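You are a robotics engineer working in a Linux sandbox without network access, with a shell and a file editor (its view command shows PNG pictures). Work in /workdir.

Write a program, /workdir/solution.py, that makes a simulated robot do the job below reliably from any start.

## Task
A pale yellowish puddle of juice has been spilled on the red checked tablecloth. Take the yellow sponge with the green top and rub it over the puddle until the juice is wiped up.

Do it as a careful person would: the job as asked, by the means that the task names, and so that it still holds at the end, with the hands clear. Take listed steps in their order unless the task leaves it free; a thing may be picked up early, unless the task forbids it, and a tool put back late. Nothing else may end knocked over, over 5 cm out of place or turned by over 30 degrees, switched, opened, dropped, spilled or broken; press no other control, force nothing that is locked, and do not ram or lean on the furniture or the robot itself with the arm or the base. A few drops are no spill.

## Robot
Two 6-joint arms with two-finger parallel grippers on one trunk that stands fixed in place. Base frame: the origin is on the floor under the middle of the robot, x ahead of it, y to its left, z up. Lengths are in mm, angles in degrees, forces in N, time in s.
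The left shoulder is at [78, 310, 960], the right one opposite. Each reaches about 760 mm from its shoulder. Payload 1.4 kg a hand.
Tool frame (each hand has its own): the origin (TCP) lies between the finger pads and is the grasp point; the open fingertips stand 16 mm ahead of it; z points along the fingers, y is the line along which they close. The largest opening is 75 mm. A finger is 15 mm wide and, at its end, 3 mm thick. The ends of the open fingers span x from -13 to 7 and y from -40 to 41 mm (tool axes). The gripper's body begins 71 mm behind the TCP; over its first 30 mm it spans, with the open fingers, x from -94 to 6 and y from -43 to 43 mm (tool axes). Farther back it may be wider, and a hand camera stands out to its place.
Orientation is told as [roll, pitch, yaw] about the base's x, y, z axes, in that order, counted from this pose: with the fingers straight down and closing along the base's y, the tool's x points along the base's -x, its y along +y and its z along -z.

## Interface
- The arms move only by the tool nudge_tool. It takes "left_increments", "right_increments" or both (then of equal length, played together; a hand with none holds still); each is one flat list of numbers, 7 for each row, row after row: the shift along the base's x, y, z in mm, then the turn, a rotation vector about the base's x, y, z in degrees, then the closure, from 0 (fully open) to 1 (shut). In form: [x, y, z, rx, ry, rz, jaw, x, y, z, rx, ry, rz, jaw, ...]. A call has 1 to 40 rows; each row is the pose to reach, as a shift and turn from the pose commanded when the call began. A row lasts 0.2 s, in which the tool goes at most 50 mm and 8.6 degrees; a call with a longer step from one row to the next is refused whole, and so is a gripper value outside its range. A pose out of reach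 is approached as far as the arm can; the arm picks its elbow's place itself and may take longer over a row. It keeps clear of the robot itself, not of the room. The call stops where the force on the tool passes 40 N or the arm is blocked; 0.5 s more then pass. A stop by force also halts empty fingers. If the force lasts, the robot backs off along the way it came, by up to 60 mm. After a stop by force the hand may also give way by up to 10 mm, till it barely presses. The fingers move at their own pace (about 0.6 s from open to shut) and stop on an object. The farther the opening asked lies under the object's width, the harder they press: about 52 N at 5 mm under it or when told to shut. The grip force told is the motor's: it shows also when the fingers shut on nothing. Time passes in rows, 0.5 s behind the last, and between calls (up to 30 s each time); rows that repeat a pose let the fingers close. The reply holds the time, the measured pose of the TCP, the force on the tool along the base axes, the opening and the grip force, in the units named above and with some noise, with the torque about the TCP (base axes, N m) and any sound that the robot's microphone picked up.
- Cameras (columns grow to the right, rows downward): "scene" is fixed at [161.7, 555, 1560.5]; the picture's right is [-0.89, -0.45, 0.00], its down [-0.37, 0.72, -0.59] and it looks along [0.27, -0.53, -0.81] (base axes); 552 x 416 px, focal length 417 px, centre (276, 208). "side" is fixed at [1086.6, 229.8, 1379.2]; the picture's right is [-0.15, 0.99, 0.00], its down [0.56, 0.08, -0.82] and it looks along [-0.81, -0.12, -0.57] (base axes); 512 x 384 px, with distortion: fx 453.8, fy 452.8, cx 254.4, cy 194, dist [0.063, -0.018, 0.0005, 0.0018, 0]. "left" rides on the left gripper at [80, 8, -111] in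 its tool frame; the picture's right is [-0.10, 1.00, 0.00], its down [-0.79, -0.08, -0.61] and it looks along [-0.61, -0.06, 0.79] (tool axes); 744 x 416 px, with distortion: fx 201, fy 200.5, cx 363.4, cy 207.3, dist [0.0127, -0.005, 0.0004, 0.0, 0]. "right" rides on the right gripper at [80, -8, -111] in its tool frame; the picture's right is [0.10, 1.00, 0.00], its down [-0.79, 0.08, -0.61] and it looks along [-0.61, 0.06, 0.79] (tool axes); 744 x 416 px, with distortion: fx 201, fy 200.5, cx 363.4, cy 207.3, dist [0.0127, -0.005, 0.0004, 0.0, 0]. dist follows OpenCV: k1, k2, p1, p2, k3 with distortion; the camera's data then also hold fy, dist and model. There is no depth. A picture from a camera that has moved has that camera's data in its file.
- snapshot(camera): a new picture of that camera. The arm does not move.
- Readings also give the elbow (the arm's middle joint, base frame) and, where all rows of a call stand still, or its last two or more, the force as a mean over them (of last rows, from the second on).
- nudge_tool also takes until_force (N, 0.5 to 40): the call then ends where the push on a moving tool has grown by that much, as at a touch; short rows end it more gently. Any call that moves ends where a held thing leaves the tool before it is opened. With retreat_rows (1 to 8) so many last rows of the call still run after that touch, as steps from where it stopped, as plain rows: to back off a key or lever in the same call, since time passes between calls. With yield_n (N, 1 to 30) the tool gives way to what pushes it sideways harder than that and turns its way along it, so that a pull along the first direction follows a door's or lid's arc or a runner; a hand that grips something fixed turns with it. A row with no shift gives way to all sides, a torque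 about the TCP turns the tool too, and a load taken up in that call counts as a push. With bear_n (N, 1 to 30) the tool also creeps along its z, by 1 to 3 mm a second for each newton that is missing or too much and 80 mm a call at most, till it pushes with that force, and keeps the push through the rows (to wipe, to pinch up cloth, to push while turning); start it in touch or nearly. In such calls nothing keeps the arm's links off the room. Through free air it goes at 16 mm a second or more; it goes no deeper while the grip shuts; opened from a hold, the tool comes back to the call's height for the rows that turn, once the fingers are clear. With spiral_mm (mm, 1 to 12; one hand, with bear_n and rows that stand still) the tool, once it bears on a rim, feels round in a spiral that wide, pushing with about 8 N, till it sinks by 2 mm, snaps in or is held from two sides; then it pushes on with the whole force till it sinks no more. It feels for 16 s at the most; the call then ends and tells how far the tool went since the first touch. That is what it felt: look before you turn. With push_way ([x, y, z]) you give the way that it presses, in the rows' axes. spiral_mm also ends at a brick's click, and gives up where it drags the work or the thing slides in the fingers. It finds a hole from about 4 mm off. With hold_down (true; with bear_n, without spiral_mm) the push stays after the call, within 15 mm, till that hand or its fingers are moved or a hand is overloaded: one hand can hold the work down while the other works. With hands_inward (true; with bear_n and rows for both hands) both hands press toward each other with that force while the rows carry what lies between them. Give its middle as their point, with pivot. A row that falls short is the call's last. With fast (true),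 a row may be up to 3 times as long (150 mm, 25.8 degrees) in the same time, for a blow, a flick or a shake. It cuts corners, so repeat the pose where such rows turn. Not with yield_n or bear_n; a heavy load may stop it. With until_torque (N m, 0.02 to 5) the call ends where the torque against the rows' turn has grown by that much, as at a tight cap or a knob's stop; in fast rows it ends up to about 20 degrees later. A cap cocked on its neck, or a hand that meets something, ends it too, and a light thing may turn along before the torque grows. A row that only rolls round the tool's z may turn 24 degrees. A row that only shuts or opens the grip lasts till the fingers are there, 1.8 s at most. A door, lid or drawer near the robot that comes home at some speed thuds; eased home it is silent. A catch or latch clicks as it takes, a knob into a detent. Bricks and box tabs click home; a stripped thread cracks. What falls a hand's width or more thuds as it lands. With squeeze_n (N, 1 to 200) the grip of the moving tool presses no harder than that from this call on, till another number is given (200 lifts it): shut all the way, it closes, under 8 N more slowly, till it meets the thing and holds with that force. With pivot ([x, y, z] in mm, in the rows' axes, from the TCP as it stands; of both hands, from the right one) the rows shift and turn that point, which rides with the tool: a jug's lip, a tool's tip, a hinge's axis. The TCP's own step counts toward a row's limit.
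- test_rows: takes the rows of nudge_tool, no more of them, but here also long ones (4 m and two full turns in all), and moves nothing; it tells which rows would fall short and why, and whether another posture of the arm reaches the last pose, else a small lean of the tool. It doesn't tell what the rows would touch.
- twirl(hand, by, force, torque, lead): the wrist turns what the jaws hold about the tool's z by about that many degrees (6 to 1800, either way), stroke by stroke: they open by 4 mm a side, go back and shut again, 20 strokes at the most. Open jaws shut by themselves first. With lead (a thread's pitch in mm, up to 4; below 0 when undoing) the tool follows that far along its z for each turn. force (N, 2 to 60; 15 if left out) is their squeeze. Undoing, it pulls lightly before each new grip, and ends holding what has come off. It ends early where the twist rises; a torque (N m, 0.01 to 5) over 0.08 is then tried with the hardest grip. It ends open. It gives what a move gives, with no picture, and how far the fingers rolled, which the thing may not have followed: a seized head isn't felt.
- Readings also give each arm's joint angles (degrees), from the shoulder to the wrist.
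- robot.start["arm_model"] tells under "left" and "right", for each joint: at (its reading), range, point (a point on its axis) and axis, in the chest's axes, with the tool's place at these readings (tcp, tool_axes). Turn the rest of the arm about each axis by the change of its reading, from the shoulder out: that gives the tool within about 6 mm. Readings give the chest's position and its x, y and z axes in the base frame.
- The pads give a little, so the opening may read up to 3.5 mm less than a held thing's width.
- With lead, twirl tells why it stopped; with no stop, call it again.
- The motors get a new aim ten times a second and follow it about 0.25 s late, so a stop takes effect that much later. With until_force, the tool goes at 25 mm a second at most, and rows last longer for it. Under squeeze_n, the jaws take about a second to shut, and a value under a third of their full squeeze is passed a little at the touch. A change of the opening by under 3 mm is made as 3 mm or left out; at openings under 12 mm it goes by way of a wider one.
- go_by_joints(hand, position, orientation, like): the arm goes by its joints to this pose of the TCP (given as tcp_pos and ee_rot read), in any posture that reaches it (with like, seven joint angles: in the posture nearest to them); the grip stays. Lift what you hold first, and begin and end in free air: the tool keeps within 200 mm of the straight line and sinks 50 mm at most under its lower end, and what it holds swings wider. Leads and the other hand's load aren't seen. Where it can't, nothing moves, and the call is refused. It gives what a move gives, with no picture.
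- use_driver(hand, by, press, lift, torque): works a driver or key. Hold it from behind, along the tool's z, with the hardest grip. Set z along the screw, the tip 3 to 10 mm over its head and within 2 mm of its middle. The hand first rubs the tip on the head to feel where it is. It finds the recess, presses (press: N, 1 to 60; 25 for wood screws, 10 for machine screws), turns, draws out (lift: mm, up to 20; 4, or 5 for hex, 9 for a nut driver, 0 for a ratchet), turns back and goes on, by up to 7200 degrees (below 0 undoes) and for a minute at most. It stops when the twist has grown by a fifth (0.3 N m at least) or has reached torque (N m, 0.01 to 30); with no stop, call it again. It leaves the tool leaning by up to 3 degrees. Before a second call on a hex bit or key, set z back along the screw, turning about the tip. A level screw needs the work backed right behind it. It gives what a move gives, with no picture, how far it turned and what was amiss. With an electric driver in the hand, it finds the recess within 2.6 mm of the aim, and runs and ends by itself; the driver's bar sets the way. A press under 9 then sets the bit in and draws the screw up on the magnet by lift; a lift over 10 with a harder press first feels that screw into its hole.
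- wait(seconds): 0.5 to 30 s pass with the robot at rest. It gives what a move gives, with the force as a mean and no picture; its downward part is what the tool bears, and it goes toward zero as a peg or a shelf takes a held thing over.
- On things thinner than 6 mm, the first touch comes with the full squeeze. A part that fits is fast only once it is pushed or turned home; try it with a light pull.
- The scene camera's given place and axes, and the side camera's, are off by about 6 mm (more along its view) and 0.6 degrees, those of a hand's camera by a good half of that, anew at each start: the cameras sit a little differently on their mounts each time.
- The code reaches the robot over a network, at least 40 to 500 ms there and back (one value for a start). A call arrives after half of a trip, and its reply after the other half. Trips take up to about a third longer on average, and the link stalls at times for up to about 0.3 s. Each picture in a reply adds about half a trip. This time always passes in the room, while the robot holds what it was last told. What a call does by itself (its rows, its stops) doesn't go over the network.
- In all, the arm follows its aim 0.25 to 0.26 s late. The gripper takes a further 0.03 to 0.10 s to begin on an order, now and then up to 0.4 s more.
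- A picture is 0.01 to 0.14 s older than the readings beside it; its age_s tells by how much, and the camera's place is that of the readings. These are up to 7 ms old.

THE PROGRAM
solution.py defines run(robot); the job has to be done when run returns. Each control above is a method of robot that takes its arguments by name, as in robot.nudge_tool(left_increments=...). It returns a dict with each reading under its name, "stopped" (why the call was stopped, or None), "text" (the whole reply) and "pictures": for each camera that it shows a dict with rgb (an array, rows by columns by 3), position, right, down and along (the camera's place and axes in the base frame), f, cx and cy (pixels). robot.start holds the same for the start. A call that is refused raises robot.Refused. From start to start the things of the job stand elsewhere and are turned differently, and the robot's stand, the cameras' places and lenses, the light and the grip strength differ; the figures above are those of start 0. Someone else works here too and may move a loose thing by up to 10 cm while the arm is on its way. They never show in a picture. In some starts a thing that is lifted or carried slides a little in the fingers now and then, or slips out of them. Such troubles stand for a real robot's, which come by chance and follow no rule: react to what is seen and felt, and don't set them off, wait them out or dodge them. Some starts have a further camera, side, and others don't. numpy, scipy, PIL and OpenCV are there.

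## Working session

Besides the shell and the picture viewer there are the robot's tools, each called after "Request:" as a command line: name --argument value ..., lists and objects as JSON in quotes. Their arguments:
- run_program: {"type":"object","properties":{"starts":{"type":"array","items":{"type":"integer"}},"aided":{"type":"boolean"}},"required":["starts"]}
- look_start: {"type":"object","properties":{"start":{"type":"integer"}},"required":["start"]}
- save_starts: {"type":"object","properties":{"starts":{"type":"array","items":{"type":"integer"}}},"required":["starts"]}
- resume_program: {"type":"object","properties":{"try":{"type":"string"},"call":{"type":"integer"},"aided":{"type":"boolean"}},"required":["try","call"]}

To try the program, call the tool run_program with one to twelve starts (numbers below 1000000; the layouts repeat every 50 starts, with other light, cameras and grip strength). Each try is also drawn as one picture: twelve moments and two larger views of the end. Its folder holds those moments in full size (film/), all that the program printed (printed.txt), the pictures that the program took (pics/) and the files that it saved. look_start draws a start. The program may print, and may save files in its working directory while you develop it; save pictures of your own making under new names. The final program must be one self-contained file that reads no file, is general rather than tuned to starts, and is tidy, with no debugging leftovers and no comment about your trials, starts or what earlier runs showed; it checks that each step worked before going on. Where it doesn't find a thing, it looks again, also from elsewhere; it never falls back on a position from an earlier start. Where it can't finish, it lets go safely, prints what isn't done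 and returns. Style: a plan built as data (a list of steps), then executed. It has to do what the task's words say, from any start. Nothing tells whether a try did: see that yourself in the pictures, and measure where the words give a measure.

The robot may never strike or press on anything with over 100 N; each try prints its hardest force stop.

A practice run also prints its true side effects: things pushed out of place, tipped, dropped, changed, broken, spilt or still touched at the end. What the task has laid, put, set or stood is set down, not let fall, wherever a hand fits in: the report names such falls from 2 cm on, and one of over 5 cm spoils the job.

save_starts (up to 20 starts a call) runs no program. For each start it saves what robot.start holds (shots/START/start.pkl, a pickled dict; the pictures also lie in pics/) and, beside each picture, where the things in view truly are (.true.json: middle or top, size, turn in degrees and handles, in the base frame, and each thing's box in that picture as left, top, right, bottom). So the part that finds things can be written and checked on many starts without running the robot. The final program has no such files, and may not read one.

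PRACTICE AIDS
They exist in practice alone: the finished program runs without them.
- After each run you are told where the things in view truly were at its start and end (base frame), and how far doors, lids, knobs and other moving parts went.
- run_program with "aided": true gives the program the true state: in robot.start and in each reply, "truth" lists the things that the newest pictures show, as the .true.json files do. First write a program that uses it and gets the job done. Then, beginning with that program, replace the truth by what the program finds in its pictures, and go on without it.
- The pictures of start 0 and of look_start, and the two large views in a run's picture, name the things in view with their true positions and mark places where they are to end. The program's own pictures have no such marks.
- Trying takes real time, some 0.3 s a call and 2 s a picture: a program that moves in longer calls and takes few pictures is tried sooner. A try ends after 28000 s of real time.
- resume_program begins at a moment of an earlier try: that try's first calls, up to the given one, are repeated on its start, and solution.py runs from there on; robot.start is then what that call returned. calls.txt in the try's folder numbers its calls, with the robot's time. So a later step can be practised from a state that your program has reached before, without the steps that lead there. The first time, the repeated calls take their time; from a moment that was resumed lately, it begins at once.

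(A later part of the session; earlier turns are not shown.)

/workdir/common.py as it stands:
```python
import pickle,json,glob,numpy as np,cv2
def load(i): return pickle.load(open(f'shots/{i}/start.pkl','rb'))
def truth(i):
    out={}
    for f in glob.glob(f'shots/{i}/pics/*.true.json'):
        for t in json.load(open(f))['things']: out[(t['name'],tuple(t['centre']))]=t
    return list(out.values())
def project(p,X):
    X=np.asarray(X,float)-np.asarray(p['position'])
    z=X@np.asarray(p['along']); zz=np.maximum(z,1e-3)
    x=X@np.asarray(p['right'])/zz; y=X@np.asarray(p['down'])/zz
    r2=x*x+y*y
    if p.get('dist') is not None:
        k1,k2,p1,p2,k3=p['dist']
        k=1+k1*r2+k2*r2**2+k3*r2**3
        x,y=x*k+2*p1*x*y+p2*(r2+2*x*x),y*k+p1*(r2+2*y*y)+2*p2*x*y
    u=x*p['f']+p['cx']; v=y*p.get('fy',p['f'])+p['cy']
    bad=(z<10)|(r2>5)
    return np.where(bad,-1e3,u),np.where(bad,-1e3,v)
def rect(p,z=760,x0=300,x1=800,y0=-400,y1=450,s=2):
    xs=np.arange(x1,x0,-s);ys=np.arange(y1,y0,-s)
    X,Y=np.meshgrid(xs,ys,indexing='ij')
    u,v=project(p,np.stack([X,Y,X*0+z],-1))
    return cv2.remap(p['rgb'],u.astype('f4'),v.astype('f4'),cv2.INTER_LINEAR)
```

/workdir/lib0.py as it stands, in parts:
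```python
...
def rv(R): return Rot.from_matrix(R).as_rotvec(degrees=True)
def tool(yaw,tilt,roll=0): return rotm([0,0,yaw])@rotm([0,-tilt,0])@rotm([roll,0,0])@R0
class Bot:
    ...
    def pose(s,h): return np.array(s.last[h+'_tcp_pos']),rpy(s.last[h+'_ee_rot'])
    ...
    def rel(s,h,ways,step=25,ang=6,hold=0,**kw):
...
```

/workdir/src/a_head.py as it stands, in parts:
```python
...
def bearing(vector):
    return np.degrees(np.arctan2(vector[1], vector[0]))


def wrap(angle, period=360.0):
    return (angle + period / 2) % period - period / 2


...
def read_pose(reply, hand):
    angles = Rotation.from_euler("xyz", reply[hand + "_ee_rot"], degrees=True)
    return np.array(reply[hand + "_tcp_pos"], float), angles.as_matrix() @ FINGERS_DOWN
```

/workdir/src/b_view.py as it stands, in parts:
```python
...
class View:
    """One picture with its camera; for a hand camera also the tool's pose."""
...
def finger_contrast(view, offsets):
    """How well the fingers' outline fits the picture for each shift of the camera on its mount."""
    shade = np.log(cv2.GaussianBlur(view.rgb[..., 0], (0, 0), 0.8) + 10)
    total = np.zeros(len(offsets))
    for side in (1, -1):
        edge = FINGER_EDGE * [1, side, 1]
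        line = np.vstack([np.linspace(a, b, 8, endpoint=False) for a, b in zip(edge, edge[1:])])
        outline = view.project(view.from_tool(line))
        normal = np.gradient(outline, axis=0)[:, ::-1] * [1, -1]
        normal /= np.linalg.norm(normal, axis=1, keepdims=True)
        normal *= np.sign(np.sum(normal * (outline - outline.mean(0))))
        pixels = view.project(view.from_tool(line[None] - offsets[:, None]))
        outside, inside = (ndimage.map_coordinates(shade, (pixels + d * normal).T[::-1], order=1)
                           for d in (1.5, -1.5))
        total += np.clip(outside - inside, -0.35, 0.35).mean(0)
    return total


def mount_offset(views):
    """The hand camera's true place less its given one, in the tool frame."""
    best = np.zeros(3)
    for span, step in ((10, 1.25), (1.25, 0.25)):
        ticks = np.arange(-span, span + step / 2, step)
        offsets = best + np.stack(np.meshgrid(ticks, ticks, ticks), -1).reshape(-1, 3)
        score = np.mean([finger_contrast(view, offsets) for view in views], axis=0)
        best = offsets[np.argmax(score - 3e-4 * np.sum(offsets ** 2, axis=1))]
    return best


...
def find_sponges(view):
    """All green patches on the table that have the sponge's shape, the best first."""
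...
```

View /workdir/m.png

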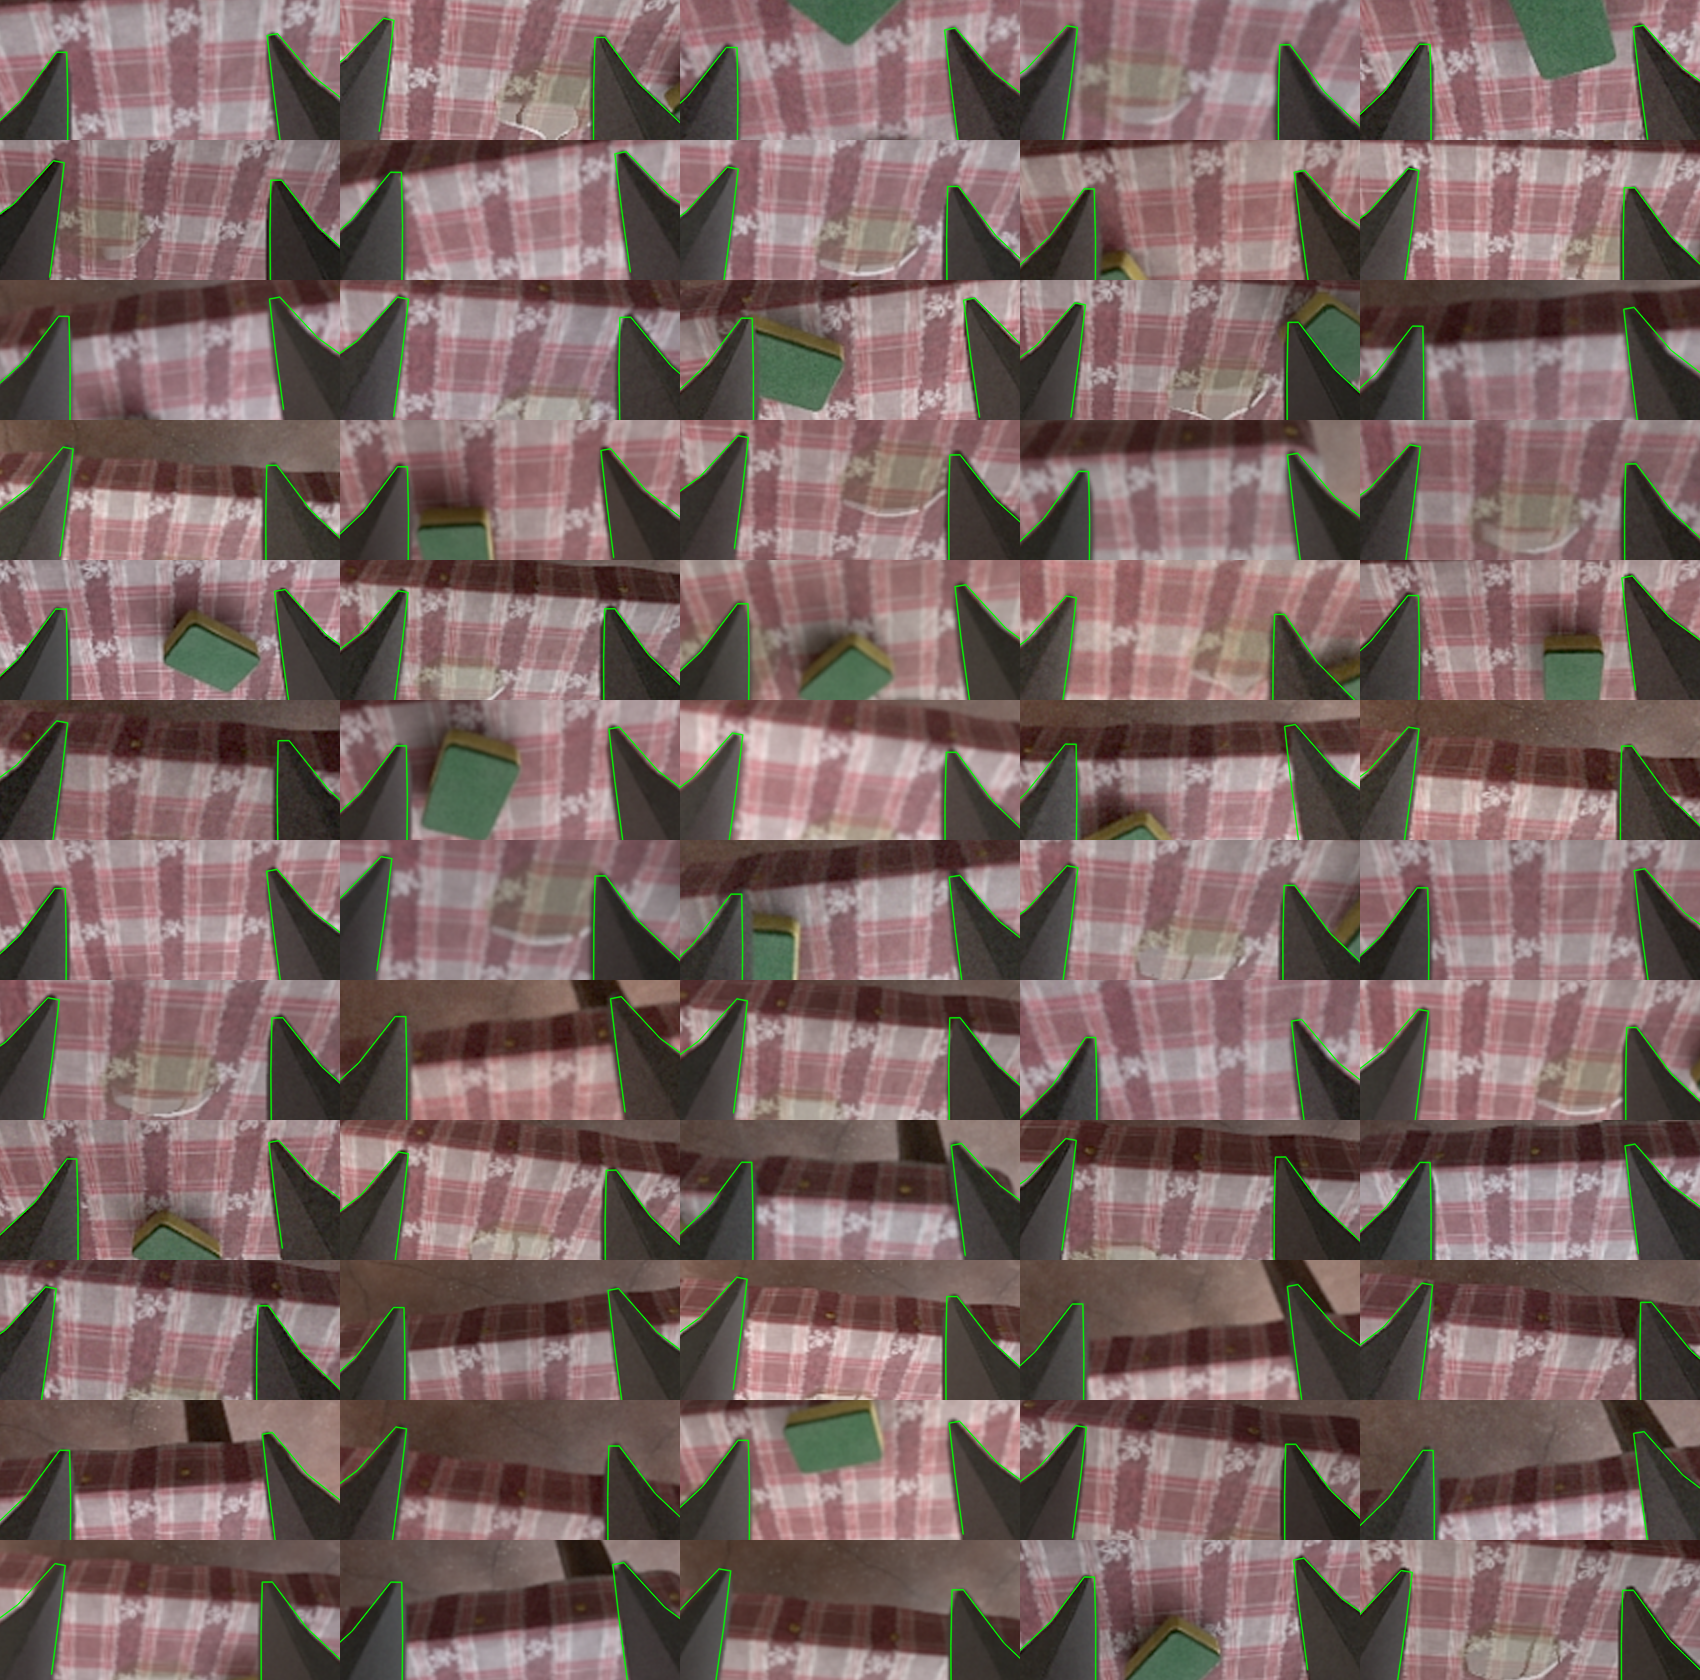

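```bash
cd /workdir; sed -i 's/total += np.clip(outside - inside, -0.35, 0.35).mean(0)/total += np.tanh((outside - inside) \/ 0.6).mean(0)/; s/for span, step in ((10, 1.25), (1.25, 0.25)):/for span, step in ((13.5, 1.5), (1.5, 0.3)):/; s/score - 3e-4/score - 6e-4/' src/b_view.py; cat src/a_head.py src/b_view.py > sol.py
cat > t2.py <<'E'
from common import load,truth
import sol,time,sys
from sol import *
def tru(i):
    sp=[t for t in truth(i) if t['name']=='sponge'][0]; c=np.array(sp['corners'])[:,:2]
    e=[c[1]-c[0],c[2]-c[1]]; e=max(e,key=np.linalg.norm); return np.array(sp['centre']),bearing(e)
if __name__=='__main__':
  for i in range(30):
    s=load(i); c,yaw=tru(i); print(i,end=' ')
    for h,p in s['pictures'].items():
        v=View(p,read_pose(s,h) if h in('left','right') else None)
        if v.tool: v.position=v.position+v.tool[1]@mount_offset([v])
        f=find_sponges(v)
        print(f'| {h}',*[f'{(x.top-c-[0,0,16]).round().astype(int)} {wrap(x.yaw-yaw,180):.0f} m{x.misfit:.1f}'+(f' l{x.lean.round(0)}' if v.tool else '') for x in f],end=' ')
    print()
E
time python3 t2.py
cat > t3.py <<'E'
from t2 import *
import pickle
# fit dims on close views
for f in ['runs/003_start0/snap_01_right_hi.pkl','runs/003_start0/snap_04_right_lo.pkl']:
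    r=pickle.load(open(f,'rb')); v=View(r['pictures']['right'],read_pose(r,'right')); o=mount_offset([v]); v.position=v.position+v.tool[1]@o; print(o)
    for L,W in((96,66),(96,63),(93,63),(90,60),(92,62),(94,62),(90,58),(92,60)):
        sol.SPONGE_L,sol.SPONGE_W=L,W
        x=find_sponges(v)[0]; print(L,W,x.top.round(1),round(x.yaw,1),x.lean.round(1),round(x.misfit,2))
E
python3 t3.py
```

```text
0 | scene [ -2 -16  -6] -1 m3.0 | right [-16 -50  25] 89 m0.5 l[ 9. -2.] | left [ 21 -19 -20] -3 m1.1 l[1. 1.] | side [ -7  -4 -10] -4 m4.3 
1 | scene [12  2 -9] 1 m0.8 | right [  6  11 -17] -0 m0.7 l[-2.  4.] [  13 -731   66] -12 m4.3 l[ -1. -14.] | left [  5  -4 -12] 1 m0.6 l[-4. -1.] | side [-10   6  -4] -0 m0.6 
2 | scene [-13   7 -12] 0 m1.4 | right [-2 43 -5] 3 m0.7 l[3. 0.] | left [  4  -3 -11] 1 m0.6 l[0. 0.] | side [ 3 14 -9] -0 m2.5 
3 | scene [-14   2  -5] 0 m2.9 | right [ 22  18 -17] 0 m0.8 l[-1. -2.] | left [35 10 -1] 7 m0.8 l[ 3. -1.] | side [-10  -2  -8] -0 m1.7 
4 | scene [-14  -1 -11] 1 m1.1 | right | left [ 19   4 -20] 0 m0.8 l[6. 2.] | side [-4  6 -7] 1 m2.8 
5 | scene [ -9   8 -10] -1 m1.1 | right | left [ 36 -13 -19] 3 m0.6 l[-2. -2.] | side [13 11 -9] -2 m3.7 
6 | scene [-7 -3 -4] -1 m1.7 | right [-26 -53  39] -86 m0.4 l[ 9. -1.] | left [ 16 -29   8] 1 m0.6 l[-1. -2.] | side [ -4  -7 -10] -0 m1.2 
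7 | scene [-12  -7  -5] -0 m0.9 | right | left | side [ 7  7 -5] 1 m1.4 
8 | scene [11 -5 -6] -0 m2.2 | right [  7  29 -23] 0 m0.7 l[-0.  1.] | left [ 25 -23 -21] -0 m0.9 l[-1. -3.] | side [ -2  -5 -11] 0 m1.6 
9 | scene [  3 -13  -8] 0 m1.5 [-265 -900    1] -81 m14.4 | right [-17  49 -13] 6 m1.0 l[2. 4.] | left [-25  50  18] 84 m0.5 l[-6.  5.] | side [-7  4 -7] -2 m3.4 
10 | scene [  1  21 -12] 0 m2.1 | right [ 12  17 -50] 1 m1.5 l[-2.  2.] | left [ 10  -2 -24] -1 m0.8 l[2. 3.] | side [-8 -6 -7] -1 m2.0 
11 | scene [ 1 -3 -7] -0 m2.3 | right | left [ 27  11 -23] 3 m1.1 l[-0. -0.] [  13 -545   27] 22 m13.5 l[ 15. -29.] | side [  5  -8 -12] 0 m1.5 
12 | scene [  0   3 -13] -1 m1.7 | right [ 8 45 -4] -1 m0.7 l[-0. -1.] | left [ 16   4 -40] -2 m0.8 l[3. 2.] [-112 -760   16] -85 m11.6 l[ 7. -1.] | side [ 20 -14 -11] -1 m1.8 
13 | scene [-11  -4  -7] 2 m2.6 | right [33 18  0] -5 m0.9 l[-3. -3.] | left [ 16 -10 -15] 2 m0.7 l[-2. -1.] | side [ -9  -6 -12] 0 m1.0 
14 | scene [ -2  -8 -15] 1 m1.6 | right | left [ 22 -47  -7] -6 m0.8 l[-4. -1.] | side [ -3   7 -14] -1 m1.6 
15 | scene [-5 -8 -9] 0 m1.1 | right [  6  10 -21] -0 m0.6 l[-2.  0.] | left [  9 -19 -43] -0 m0.9 l[3. 0.] | side [ -5 -16  -9] -0 m2.0 
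16 | scene [ -1 -10 -10] 1 m1.2 | right [-51 -57  65] 79 m0.6 l[-29.   5.] | left [ 16 -15   7] 1 m0.6 l[-3. -2.] | side [  5 -13  -5] 1 m1.9 
17 | scene [-11   6  -6] 0 m1.8 | right [-24 -28  34] -82 m0.8 l[12.  4.] | left [ 12 -27 -30] -3 m1.0 l[0. 1.] | side [-10   3  -6] -0 m2.7 
18 | scene [-13  19  -6] -1 m1.1 | right [ 22  43 -20] -0 m0.9 l[2. 1.] | left | side [-1  0 -4] 0 m3.0 
19 | scene [ 5  4 -3] 2 m0.6 | right [19 38 -5] 2 m1.0 l[ 3. -2.] | left [ 39 -23 -39] 2 m1.1 l[1. 4.] [ 120 -347   56] 59 m6.4 l[-18. -20.] | side [-14  -1  -6] 1 m3.4 
20 | scene [-9 -1 -9] -1 m3.4 | right | left [  6   4 -45] 1 m0.9 l[6. 5.] | side [  0  17 -10] 0 m2.7 
21 | scene [-2 -8 -4] -1 m1.4 | right [ -2  19 -30] 0 m0.9 l[-1.  3.] | left [-40  -9 -15] 82 m0.8 l[14. 13.] | side [ 1  1 -7] -1 m2.9 
22 | scene [ 2 -7 -8] 2 m1.4 | right [ 5 34 14] 0 m0.8 l[ 2. -2.] | left [-16 -25 -27] -1 m1.1 l[1. 3.] [  61 -642    7] -43 m1.5 l[-6. -7.] | side [-6 -2 -5] -0 m1.6 
23 | scene [-4 -1 -9] 1 m1.3 | right | left [ 49   0 -16] 2 m0.8 l[-2. -4.] [-284 -574   57] -48 m1.2 l[ -5. -11.] | side [-2  8 -8] -0 m1.7 
24 | scene [-28  -2  -7] -0 m2.4 | right | left | side [ -3  -1 -10] -1 m2.1 
25 | scene [  1  -2 -10] 1 m2.4 | right | left | side [-5  2 -8] 1 m2.2 
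26 | scene [-11 -10  -3] 0 m0.8 | right [19 39  8] 1 m0.6 l[ 5. -1.] | left [  2  24 -34] 2 m0.6 l[2. 7.] | side [ 2 -2 -6] 0 m2.0 
27 | scene [ -7 -14  -7] 1 m1.2 | right | left [-212 -281   15] -23 m7.0 l[-14.  -1.] | side [-2  6 -6] 1 m2.8 
28 | scene [-13  -2  -8] -1 m1.7 | right | left [13 -3 -3] 3 m0.7 l[2. 3.] | side [ 1 -8 -5] 1 m1.3 
29 | scene [ -6  -8 -10] -1 m0.8 | right [-19 -28 -10] -1 m0.7 l[-6.  8.] | left [ 20 -25 -13] -2 m0.7 l[-5. -2.] | side [-8  0 -5] -1 m2.3 
real	0m24.735s
user	0m22.394s
sys	0m2.742s
Traceback (most recent call last):
  File "/workdir/t3.py", line 5, in <module>
    r=pickle.load(open(f,'rb')); v=View(r['pictures']['right'],read_pose(r,'right')); o=mount_offset([v]); v.position=v.position+v.tool[1]@o; print(o)
                                                               ~~~~~~~~~^^^^^^^^^^^
  File "/workdir/sol.py", line 60, in read_pose
    angles = Rotation.from_euler("xyz", reply[hand + "_ee_rot"], degrees=True)
                                        ~~~~~^^^^^^^^^^^^^^^^^^
KeyError: 'right_ee_rot'
```

```bash
cd /workdir; cat > t3.py <<'E'
from t2 import *
import pickle
s=load(0); v0=View(s['pictures']['right'],read_pose(s,'right'))
def hv(r):
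    v=View(r['pictures']['right']); R=v.axes.T@v0.axes@v0.tool[1]; v.tool=(v.position-R@v0.tool[1].T@(v0.position-v0.tool[0]),R); return v
for f in ['runs/003_start0/snap_01_right_hi.pkl','runs/003_start0/snap_04_right_lo.pkl']:
    r=pickle.load(open(f,'rb')); print(r['text'],r.keys()); v=hv(r); o=mount_offset([v]); v.position=v.position+v.tool[1]@o; print(o,v.tool[0])
    for L,W,C,H in((96,66,7,6),(90,60,7,6),(90,60,5,6),(90,60,9,6),(90,60,7,8),(90,60,7,4),(90,58,7,6),(92,60,7,6),(88,60,7,6)):
        sol.SPONGE_L,sol.SPONGE_W,sol.SPONGE_CORNER,sol.SCOURER_H=L,W,C,H
        x=find_sponges(v)[0]; print(L,W,C,H,x.top.round(1),round(x.yaw,1),x.lean.round(1),round(x.misfit,2))
S=[(load(i),tru(i)) for i in range(30)]
for L,W,C,H in((90,60,7,6),(92,62,7,6),(90,60,7,8),(88,58,7,6),(90,58,7,6)):
    sol.SPONGE_L,sol.SPONGE_W,sol.SPONGE_CORNER,sol.SCOURER_H=L,W,C,H
    o=[]
    for s,(c,yaw) in S:
        for k in('scene','side'):
            x=find_sponges(View(s['pictures'][k]))[0]; o.append([*(x.top-c-[0,0,16]),x.misfit])
    print(L,W,C,H,np.mean(o,0).round(2),np.std(o,0).round(2),np.abs(o).max(0).round(1))
E
python3 t3.py
```

```text
taken dict_keys(['stopped', 'text', 'taken', 'truth', 'pictures'])
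[-0.3  5.4 -5.1] [523.42276029   9.47347186 895.79306139]
96 66 7 6 [520.8   7.7 786. ] 53.3 [-0.5  2.8] 0.46
90 60 7 6 [ 5.156e+02 -4.000e-01  8.021e+02] 53.3 [-2.5  4.2] 0.3
90 60 5 6 [ 5.157e+02 -1.000e-01  8.015e+02] 53.3 [-2.4  4.1] 0.39
90 60 9 6 [ 5.153e+02 -8.000e-01  8.029e+02] 53.3 [-2.6  4.3] 0.43
90 60 7 8 [5.16e+02 2.00e-01 8.02e+02] 53.3 [-3.2  4.7] 0.33
90 60 7 4 [515.1  -0.9 802.2] 53.3 [-1.8  3.7] 0.33
90 58 7 6 [514.2  -2.5 806.9] 53.4 [-4.3  5.5] 0.37
92 60 7 6 [5.160e+02 2.000e-01 8.015e+02] 53.3 [-3.7  5. ] 0.35
88 60 7 6 [515.1  -1.1 802.6] 53.3 [-1.2  3.3] 0.34
taken dict_keys(['stopped', 'text', 'taken', 'truth', 'pictures'])
[-0.6  5.4 -4.8] [521.39066667   8.94961007 814.10064066]
96 66 7 6 [524.1   8.6 787.6] 53.1 [-0.3  2.5] 0.35
90 60 7 6 [5.185e+02 5.000e-01 7.964e+02] 53.1 [-1.4  3.4] 0.27
90 60 5 6 [518.6   0.8 796.1] 53.1 [-1.4  3.3] 0.4
90 60 9 6 [518.2   0.  796.9] 53.1 [-1.5  3.5] 0.29
90 60 7 8 [519.2   1.4 796.3] 53.1 [-2.   3.9] 0.31
90 60 7 4 [ 5.177e+02 -4.000e-01  7.965e+02] 53.1 [-0.8  2.9] 0.32
90 58 7 6 [517.1  -1.5 799. ] 53.1 [-2.4  4.1] 0.36
92 60 7 6 [519.    1.2 796.1] 53.1 [-2.   3.8] 0.33
88 60 7 6 [ 5.180e+02 -1.000e-01  7.967e+02] 53.1 [-0.7  2.9] 0.27
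90 60 7 6 [ 3.22 -0.87  6.26  1.26] [7.69 6.18 4.96 0.48] [22.  16.4 16.1  2.8]
92 62 7 6 [ 0.91 -0.85  1.37  0.9 ] [6.93 5.67 4.28 0.35] [22.7 12.6 11.2  2.3]
90 60 7 8 [ 1.8  -0.67  4.21  1.18] [7.34 5.82 5.18 0.37] [21.9 15.  14.9  2.2]
88 58 7 6 [ 4.8  -0.94  9.1   2.22] [8.62 7.36 4.7  0.82] [23.4 20.2 18.5  4.4]
90 58 7 6 [ 3.88 -1.    7.52  2.  ] [7.91 6.59 4.48 0.77] [22.9 17.3 16.4  4.4]
```

```bash
cd /workdir; cat > e3.py <<'E'
def run(robot):
    b=Bot(robot); h='right'
    cp,cR=b.pose(h)
    def to(p,R,tag,**kw):
        nonlocal cp,cR
        b.show=lambda *a:None
        b.rel(h,[(np.array(p)-cp,rv(R@cR.T))],**kw); cp,cR=np.array(p,float),R
        x,r=b.pose(h); print(tag,b.last['clock'],cp,'err',(x-cp).round(1),rv(r@cR.T).round(1),'F',b.last[h+'_wrist_force'])
    R=tool(20,25); c=np.array([560,-200,900.])
    to(c,R,'go')
    for k in range(2): to(c,R,'hold')
    c=c-[0,0,70]; to(c,R,'down fast')
    for k in range(2): to(c,R,'hold')
    for k in range(5): c=c-[0,0,2]; to(c,R,'down2')
    for k in range(6): c=c+[0,0,2]; to(c,R,'up2')
    for k in range(5): c=c+[0,2,0]; to(c,R,'y+2')
    for k in range(6): c=c-[0,2,0]; to(c,R,'y-2')
    for k in range(2):
        c=c+[0,0,40]; to(c,R,'up40',step=8)
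        c=c-[0,0,40]; to(c,R,'down40',step=8)
    for k in range(2):
        c=c+[0,60,0]; to(c,R,'y+60',step=12)
        c=c-[0,60,0]; to(c,R,'y-60',step=12)
    for k in range(2):
        c=c-[60,0,0]; to(c,R,'x-60',step=12)
        c=c+[60,0,0]; to(c,R,'x+60',step=12)
E
cat kin.py lib0.py e3.py > solution.py
```

```text
(no output)
```

Request:
run_program --starts '[0,3]' --aided true

```text
start 0: the program ran to its end; ended at 44 s after 40 calls; force stops 0; side effects: sponge was laid on the spill, not wiped over it; picture: runs/005_start0/film.png
truly, at the start (base frame, mm): sponge middle [524.0, 10.0, 776.0]; chilli middle [708.0, -185.0, 763.0], turned -89.0 degrees; turmeric root middle [709.0, -284.0, 768.0], turned -90.0 degrees; turmeric root middle [698.0, -331.0, 768.0], turned -90.0 degrees; chilli middle [709.0, -151.0, 764.0], turned -90.0 degrees; chilli middle [709.0, -123.0, 763.0], turned -95.0 degrees; white lid middle [705.0, -435.0, 875.0], turned -90.0 degrees; lemon wedge middle [721.0, 531.0, 770.0], turned -85.0 degrees; candle middle [690.0, 315.0, 782.0], turned -90.0 degrees; chilli middle [708.0, -84.0, 763.0], turned -93.0 degrees; lemon wedge middle [722.0, 577.0, 770.0], turned -98.0 degrees; empty jar middle [705.0, -435.0, 819.0], turned -90.0 degrees; chilli middle [709.0, -53.0, 764.0], turned -90.0 degrees; steel plate middle [740.0, 555.0, 770.0], turned -90.0 degrees; lemon wedge middle [752.0, 531.0, 771.0], turned -88.0 degrees; lemon wedge middle [753.0, 580.0, 771.0], turned -91.0 degrees
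truly, at the end (base frame, mm): sponge middle [524.0, 10.0, 776.0]; chilli middle [708.0, -185.0, 763.0], turned -89.0 degrees; chilli middle [709.0, -151.0, 764.0], turned -90.0 degrees; chilli middle [709.0, -123.0, 763.0], turned -95.0 degrees; turmeric root middle [709.0, -284.0, 768.0], turned -90.0 degrees; chilli middle [708.0, -84.0, 763.0], turned -93.0 degrees; turmeric root middle [698.0, -331.0, 768.0], turned -90.0 degrees; chilli middle [709.0, -53.0, 764.0], turned -90.0 degrees; empty jar middle [705.0, -435.0, 819.0], turned -90.0 degrees; white lid middle [705.0, -435.0, 875.0], turned -90.0 degrees; turmeric slice middle [697.0, 36.0, 767.0], turned 50.0 degrees; turmeric slice middle [726.0, 28.0, 769.0], turned -20.0 degrees; blue saucer middle [715.0, 45.0, 769.0], turned -90.0 degrees; turmeric slice middle [718.0, 50.0, 768.0], turned -90.0 degrees; turmeric slice middle [719.0, 53.0, 773.0], turned -170.0 degrees; garlic bulb middle [856.0, -249.0, 772.0], turned -127.0 degrees
560. -200.  822.] err [1.6 1.1 5.7] [ 0.  -0.5 -0.2] F [-1.3, -0.8, 1.2]
up2 12.4 [ 560. -200.  824.] err [1.6 1.1 3.7] [ 0.  -0.5 -0.2] F [-2.6, -0.2, 0.4]
up2 13.2 [ 560. -200.  826.] err [1.1 1.  1.9] [-0.  -0.4 -0.2] F [-1.9, -0.1, -1.6]
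up2 14.1 [ 560. -200.  828.] err [-0.5  0.8 -1. ] [-0.1 -0.  -0.1] F [-3.3, -0.5, -1.0]
up2 14.9 [ 560. -200.  830.] err [-1.   0.4 -2.9] [-0.2  0.2 -0.2] F [-2.7, 0.2, -1.2]
up2 15.7 [ 560. -200.  832.] err [-0.8  0.3 -3.5] [-0.2  0.2 -0.2] F [-2.6, 0.4, -1.3]
y+2 16.5 [ 560. -198.  832.] err [-0.6 -0.2 -2.5] [-0.2  0.2 -0. ] F [-3.9, -1.6, -0.5]
y+2 17.3 [ 560. -196.  832.] err [-0.6 -1.3 -2.1] [-0.2  0.2 -0. ] F [-3.3, -0.4, -0.8]
y+2 18.1 [ 560. -194.  832.] err [-0.7 -1.8 -1.6] [-0.1  0.2  0. ] F [-2.9, -1.0, -1.3]
y+2 18.9 [ 560. -192.  832.] err [-1.  -2.5 -1.7] [-0.1  0.2  0.1] F [-3.2, -1.3, -1.4]
y+2 19.7 [ 560. -190.  832.] err [-0.1 -2.3  0.1] [0.1 0.  0. ] F [-5.0, -1.3, -0.4]
y-2 20.5 [ 560. -192.  832.] err [ 0.  -0.8  0.2] [0.1 0.  0. ] F [-1.4, -0.3, 0.1]
y-2 21.3 [ 560. -194.  832.] err [0.  0.6 0.2] [ 0.1  0.  -0.1] F [0.3, 0.0, -0.4]
y-2 22.1 [ 560. -196.  832.] err [ 0.   1.6 -0.1] [ 0.1  0.  -0.2] F [0.5, -0.4, 0.0]
y-2 22.9 [ 560. -198.  832.] err [0.3 2.8 0. ] [ 0.  -0.  -0.1] F [2.7, 0.5, 1.1]
y-2 23.7 [ 560. -200.  832.] err [ 0.6  1.7 -0.2] [-0.1 -0.  -0.2] F [3.5, 1.6, -0.2]
y-2 24.5 [ 560. -202.  832.] err [1.2 2.1 0. ] [-0.2 -0.1 -0.2] F [4.7, 2.1, 0.5]
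up40 26.1 [ 560. -202.  872.] err [ -2.7   1.  -10.8] [-0.4  1.1 -0.2] F [-0.1, 0.1, -2.2]
down40 27.7 [ 560. -202.  832.] err [1.4 1.4 8.6] [-0.  -0.7 -0.1] F [0.6, 0.4, 2.0]
up40 29.3 [ 560. -202.  872.] err [-3.9  0.4 -9.5] [-0.4  1.  -0.2] F [-1.8, 0.3, -3.1]
down40 30.9 [ 560. -202.  832.] err [1.6 1.  6.5] [-0.1 -0.6 -0.2] F [-2.4, -0.4, 1.9]
y+60 32.5 [ 560. -142.  832.] err [ 0.6 -0.8  3.1] [ 0.2 -0.3  0.1] F [-10.2, -3.3, 0.4]
y-60 34.2 [ 560. -202.  832.] err [-1.2  1.2 -6. ] [-0.4  0.9 -0.2] F [10.0, 2.8, -1.2]
y+60 35.8 [ 560. -142.  832.] err [ 0.5 -1.8  4. ] [ 0.2 -0.3  0.1] F [-6.5, -1.0, -0.7]
y-60 37.4 [ 560. -202.  832.] err [-2.4  1.  -5.9] [-0.4  0.9 -0.2] F [10.9, 3.1, -2.4]
x-60 39.0 [ 500. -202.  832.] err [-0.6 -2.3 -4.6] [-0.2  0.9  0. ] F [8.8, 1.3, -0.9]
x+60 40.6 [ 560. -202.  832.] err [-0.2  2.2  2.8] [-0.1 -0.5 -0.2] F [-3.7, 0.3, -0.5]
x-60 42.2 [ 500. -202.  832.] err [-1.6 -2.8 -5.2] [-0.3  1.   0. ] F [5.2, -0.1, -0.9]
x+60 43.8 [ 560. -202.  832.] err [-0.6  0.3  3. ] [-0.1 -0.5 -0.2] F [-6.1, -0.7, 1.2]

start 3: the program ran to its end; ended at 46 s after 40 calls; force stops 0; side effects: sponge was laid on the spill, not wiped over it; picture: runs/005_start3/film.png
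truly, at the start (base frame, mm): sponge middle [448.0, 139.0, 776.0]; chilli middle [658.0, -135.0, 763.0], turned -89.0 degrees; chilli middle [659.0, -101.0, 764.0], turned -90.0 degrees; chilli middle [659.0, -73.0, 763.0], turned -95.0 degrees; turmeric root middle [659.0, -234.0, 768.0], turned -90.0 degrees; chilli middle [658.0, -34.0, 763.0], turned -93.0 degrees; turmeric root middle [648.0, -281.0, 768.0], turned -90.0 degrees; white lid middle [655.0, -385.0, 875.0], turned -90.0 degrees; candle middle [640.0, 365.0, 782.0], turned -90.0 degrees; chilli middle [659.0, -3.0, 764.0], turned -90.0 degrees
truly, at the end (base frame, mm): sponge middle [448.0, 139.0, 776.0]; turmeric root middle [659.0, -234.0, 768.0], turned -90.0 degrees; chilli middle [658.0, -135.0, 763.0], turned -89.0 degrees; turmeric root middle [648.0, -281.0, 768.0], turned -90.0 degrees; chilli middle [659.0, -101.0, 764.0], turned -90.0 degrees; chilli middle [659.0, -73.0, 763.0], turned -95.0 degrees; chilli middle [658.0, -34.0, 763.0], turned -93.0 degrees; empty jar middle [655.0, -385.0, 819.0], turned -90.0 degrees; white lid middle [655.0, -385.0, 875.0], turned -90.0 degrees; chilli middle [659.0, -3.0, 764.0], turned -90.0 degrees; garlic bulb middle [806.0, -199.0, 772.0], turned -127.0 degrees; garlic bulb middle [816.0, -165.0, 771.0], turned 35.0 degrees; turmeric slice middle [647.0, 86.0, 767.0], turned 50.0 degrees; turmeric slice middle [676.0, 78.0, 769.0], turned -20.0 degrees; garlic bulb middle [852.0, -309.0, 773.0], turned 88.0 degrees; blue saucer middle [665.0, 95.0, 769.0], turned -90.0 degrees
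00.  822.] err [2.  1.2 5.9] [ 0.1 -0.6 -0.3] F [-2.8, -0.5, 1.7]
up2 13.7 [ 560. -200.  824.] err [2.  1.1 4.1] [ 0.1 -0.6 -0.3] F [1.1, 0.9, 1.2]
up2 14.6 [ 560. -200.  826.] err [0.3 0.7 1.7] [ 0.1 -0.2 -0.3] F [-3.3, -0.2, -0.8]
up2 15.4 [ 560. -200.  828.] err [-0.1  0.3 -0.3] [ 0.  -0.1 -0.3] F [-2.6, -0.1, -0.2]
up2 16.2 [ 560. -200.  830.] err [-1.5  0.1 -2.5] [-0.   0.3 -0.3] F [-2.9, 0.1, -1.1]
up2 17.1 [ 560. -200.  832.] err [-1.9  0.2 -3.6] [-0.1  0.5 -0.3] F [-8.2, -0.9, -1.5]
y+2 17.9 [ 560. -198.  832.] err [-1.8 -0.3 -3. ] [-0.1  0.4 -0.1] F [1.7, 0.7, -0.7]
y+2 18.8 [ 560. -196.  832.] err [-1.8 -2.1 -3. ] [-0.1  0.4 -0.1] F [0.2, 0.1, -0.7]
y+2 19.6 [ 560. -194.  832.] err [-1.9 -3.  -3.1] [-0.1  0.4 -0.1] F [-0.6, -1.2, -0.8]
y+2 20.4 [ 560. -192.  832.] err [-1.3 -3.4 -2.1] [ 0.   0.2 -0.1] F [-4.5, -1.7, -1.0]
y+2 21.3 [ 560. -190.  832.] err [-1.3 -2.6 -1.7] [ 0.1  0.2 -0. ] F [-3.1, -1.6, -0.8]
y-2 22.1 [ 560. -192.  832.] err [-1.2 -1.3 -1.4] [ 0.1  0.2 -0.1] F [-0.5, 0.1, -1.1]
y-2 22.9 [ 560. -194.  832.] err [-1.  -0.6 -1.4] [ 0.1  0.2 -0.2] F [-0.8, 0.4, -1.3]
y-2 23.8 [ 560. -196.  832.] err [-0.7  1.  -1.4] [ 0.1  0.2 -0.2] F [1.4, 0.8, -1.1]
y-2 24.6 [ 560. -198.  832.] err [-0.6  1.4 -1.4] [ 0.1  0.1 -0.2] F [-0.8, 0.7, -0.5]
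y-2 25.4 [ 560. -200.  832.] err [ 0.   1.5 -1.4] [-0.   0.1 -0.2] F [2.1, 1.4, 0.1]
y-2 26.3 [ 560. -202.  832.] err [ 0.4  1.5 -1.3] [-0.1  0.1 -0.2] F [5.6, 1.8, 0.5]
up40 27.9 [ 560. -202.  872.] err [ -2.5   0.3 -10.9] [-0.3  1.1 -0.3] F [-4.0, -1.1, -1.9]
down40 29.6 [ 560. -202.  832.] err [2.6 1.2 8.3] [ 0.1 -0.9 -0.2] F [-0.3, 0.3, 1.7]
up40 31.2 [ 560. -202.  872.] err [ -3.1   0.  -10.2] [-0.3  1.1 -0.3] F [-2.8, -0.2, -2.7]
down40 32.8 [ 560. -202.  832.] err [1.8 0.8 8. ] [ 0.  -0.8 -0.2] F [3.6, 1.0, 2.0]
y+60 34.5 [ 560. -142.  832.] err [-0.2 -1.   4.1] [ 0.5 -0.5  0. ] F [-8.7, -2.2, -0.1]
y-60 36.1 [ 560. -202.  832.] err [-1.5  1.  -5.8] [-0.3  0.8 -0.3] F [3.4, 1.2, -1.1]
y+60 37.7 [ 560. -142.  832.] err [ 0.3 -1.5  3.8] [ 0.5 -0.5  0. ] F [-8.1, -2.4, -0.2]
y-60 39.4 [ 560. -202.  832.] err [-1.2  0.2 -6.2] [-0.3  0.8 -0.3] F [4.4, 1.2, 0.0]
x-60 41.0 [ 500. -202.  832.] err [-1.2 -2.4 -4.7] [-0.1  0.8 -0.1] F [6.4, 1.1, -2.2]
x+60 42.7 [ 560. -202.  832.] err [0.  0.1 4. ] [-0.  -0.8 -0.2] F [-9.2, -1.1, -0.3]
x-60 44.3 [ 500. -202.  832.] err [-1.  -2.1 -4.6] [-0.   0.8 -0.1] F [7.0, 1.4, -1.2]
x+60 45.9 [ 560. -202.  832.] err [0.2 1.5 4.5] [ 0.1 -0.7 -0.2] F [-9.8, -1.5, 0.0]
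```

```bash
cd /workdir; ls runs; cat runs/*_start3/printed.txt
```

```text
003_start0
004_start0
005_start0
005_start3
go 3.0 [ 560. -200.  900.] err [-2.5  0.7  2.7] [ 0.1  0.1 -0.3] F [-10.9, -1.9, -1.1]
hold 3.9 [ 560. -200.  900.] err [-2.4  0.5  2.9] [-0.   0.1 -0.3] F [-6.8, -0.6, -2.2]
hold 4.9 [ 560. -200.  900.] err [-2.3  0.5  2.9] [-0.   0.1 -0.3] F [-7.0, -0.2, -1.2]
down fast 6.2 [ 560. -200.  830.] err [2.3 1.4 7.7] [ 0.1 -0.6 -0.3] F [0.0, 0.9, 2.1]
hold 7.0 [ 560. -200.  830.] err [2.2 1.4 7.8] [ 0.1 -0.6 -0.3] F [0.3, 0.6, 1.8]
hold 7.8 [ 560. -200.  830.] err [2.2 1.3 7.7] [ 0.1 -0.5 -0.3] F [0.6, 1.1, 2.0]
down2 8.7 [ 560. -200.  828.] err [2.2 1.5 8.2] [ 0.1 -0.5 -0.3] F [-0.4, 0.7, 1.2]
down2 9.5 [ 560. -200.  826.] err [1.8 1.5 7.8] [ 0.1 -0.5 -0.3] F [0.4, -0.7, 1.6]
down2 10.4 [ 560. -200.  824.] err [2.1 1.6 8.1] [ 0.1 -0.6 -0.3] F [0.2, 0.2, 1.5]
down2 11.2 [ 560. -200.  822.] err [2.4 1.2 8. ] [ 0.1 -0.6 -0.3] F [5.1, 1.2, 1.9]
down2 12.1 [ 560. -200.  820.] err [2.  1.3 7.8] [ 0.1 -0.6 -0.3] F [0.8, 0.0, 1.6]
up2 12.9 [ 560. -200.  822.] err [2.  1.2 5.9] [ 0.1 -0.6 -0.3] F [-2.8, -0.5, 1.7]
up2 13.7 [ 560. -200.  824.] err [2.  1.1 4.1] [ 0.1 -0.6 -0.3] F [1.1, 0.9, 1.2]
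up2 14.6 [ 560. -200.  826.] err [0.3 0.7 1.7] [ 0.1 -0.2 -0.3] F [-3.3, -0.2, -0.8]
up2 15.4 [ 560. -200.  828.] err [-0.1  0.3 -0.3] [ 0.  -0.1 -0.3] F [-2.6, -0.1, -0.2]
up2 16.2 [ 560. -200.  830.] err [-1.5  0.1 -2.5] [-0.   0.3 -0.3] F [-2.9, 0.1, -1.1]
up2 17.1 [ 560. -200.  832.] err [-1.9  0.2 -3.6] [-0.1  0.5 -0.3] F [-8.2, -0.9, -1.5]
y+2 17.9 [ 560. -198.  832.] err [-1.8 -0.3 -3. ] [-0.1  0.4 -0.1] F [1.7, 0.7, -0.7]
y+2 18.8 [ 560. -196.  832.] err [-1.8 -2.1 -3. ] [-0.1  0.4 -0.1] F [0.2, 0.1, -0.7]
y+2 19.6 [ 560. -194.  832.] err [-1.9 -3.  -3.1] [-0.1  0.4 -0.1] F [-0.6, -1.2, -0.8]
y+2 20.4 [ 560. -192.  832.] err [-1.3 -3.4 -2.1] [ 0.   0.2 -0.1] F [-4.5, -1.7, -1.0]
y+2 21.3 [ 560. -190.  832.] err [-1.3 -2.6 -1.7] [ 0.1  0.2 -0. ] F [-3.1, -1.6, -0.8]
y-2 22.1 [ 560. -192.  832.] err [-1.2 -1.3 -1.4] [ 0.1  0.2 -0.1] F [-0.5, 0.1, -1.1]
y-2 22.9 [ 560. -194.  832.] err [-1.  -0.6 -1.4] [ 0.1  0.2 -0.2] F [-0.8, 0.4, -1.3]
y-2 23.8 [ 560. -196.  832.] err [-0.7  1.  -1.4] [ 0.1  0.2 -0.2] F [1.4, 0.8, -1.1]
y-2 24.6 [ 560. -198.  832.] err [-0.6  1.4 -1.4] [ 0.1  0.1 -0.2] F [-0.8, 0.7, -0.5]
y-2 25.4 [ 560. -200.  832.] err [ 0.   1.5 -1.4] [-0.   0.1 -0.2] F [2.1, 1.4, 0.1]
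y-2 26.3 [ 560. -202.  832.] err [ 0.4  1.5 -1.3] [-0.1  0.1 -0.2] F [5.6, 1.8, 0.5]
up40 27.9 [ 560. -202.  872.] err [ -2.5   0.3 -10.9] [-0.3  1.1 -0.3] F [-4.0, -1.1, -1.9]
down40 29.6 [ 560. -202.  832.] err [2.6 1.2 8.3] [ 0.1 -0.9 -0.2] F [-0.3, 0.3, 1.7]
up40 31.2 [ 560. -202.  872.] err [ -3.1   0.  -10.2] [-0.3  1.1 -0.3] F [-2.8, -0.2, -2.7]
down40 32.8 [ 560. -202.  832.] err [1.8 0.8 8. ] [ 0.  -0.8 -0.2] F [3.6, 1.0, 2.0]
y+60 34.5 [ 560. -142.  832.] err [-0.2 -1.   4.1] [ 0.5 -0.5  0. ] F [-8.7, -2.2, -0.1]
y-60 36.1 [ 560. -202.  832.] err [-1.5  1.  -5.8] [-0.3  0.8 -0.3] F [3.4, 1.2, -1.1]
y+60 37.7 [ 560. -142.  832.] err [ 0.3 -1.5  3.8] [ 0.5 -0.5  0. ] F [-8.1, -2.4, -0.2]
y-60 39.4 [ 560. -202.  832.] err [-1.2  0.2 -6.2] [-0.3  0.8 -0.3] F [4.4, 1.2, 0.0]
x-60 41.0 [ 500. -202.  832.] err [-1.2 -2.4 -4.7] [-0.1  0.8 -0.1] F [6.4, 1.1, -2.2]
x+60 42.7 [ 560. -202.  832.] err [0.  0.1 4. ] [-0.  -0.8 -0.2] F [-9.2, -1.1, -0.3]
x-60 44.3 [ 500. -202.  832.] err [-1.  -2.1 -4.6] [-0.   0.8 -0.1] F [7.0, 1.4, -1.2]
x+60 45.9 [ 560. -202.  832.] err [0.2 1.5 4.5] [ 0.1 -0.7 -0.2] F [-9.8, -1.5, 0.0]
```

```bash
cd /workdir; cat > c1.py <<'E'
from common import *
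import matplotlib; matplotlib.use('Agg'); import matplotlib.pyplot as plt
E
python3 c1.py; cat > c1.py <<'E'
from common import *
T=[]
for i in range(8):
  s=load(i)
  for c in ['scene','side','right']:
    im=rect(s['pictures'][c],x0=300,x1=620,y0=-300,y1=100); ok=cv2.erode((im.sum(2)>0).astype('u1'),np.ones((7,7)))>0
    f=cv2.GaussianBlur(im.astype('f4'),(0,0),1.2)+4
    a=np.log(f[...,0]/f[...,1])[ok]; y=np.log(f[...,1]/f[...,2])[ok]
    H=np.histogram2d(-y,a,bins=(200,280),range=((-.5,.3),(-.2,.92)))[0]
    o=cv2.applyColorMap(np.clip(np.log1p(H)*60,0,255).astype('u1'),cv2.COLORMAP_INFERNO)
    cv2.line(o,(50,0),(50,200),(90,90,90));cv2.line(o,(0,125),(280,125),(90,90,90)); cv2.putText(o,f'{i} {c}',(5,190),0,.5,(255,255,255))
    T.append(o)
cv2.imwrite('m.png',np.vstack([np.hstack(T[k:k+6]) for k in range(0,len(T),6)]))
E
python3 c1.py
```

```text
Traceback (most recent call last):
  File "/workdir/c1.py", line 2, in <module>
    import matplotlib; matplotlib.use('Agg'); import matplotlib.pyplot as plt
    ^^^^^^^^^^^^^^^^^
ModuleNotFoundError: No module named 'matplotlib'
```

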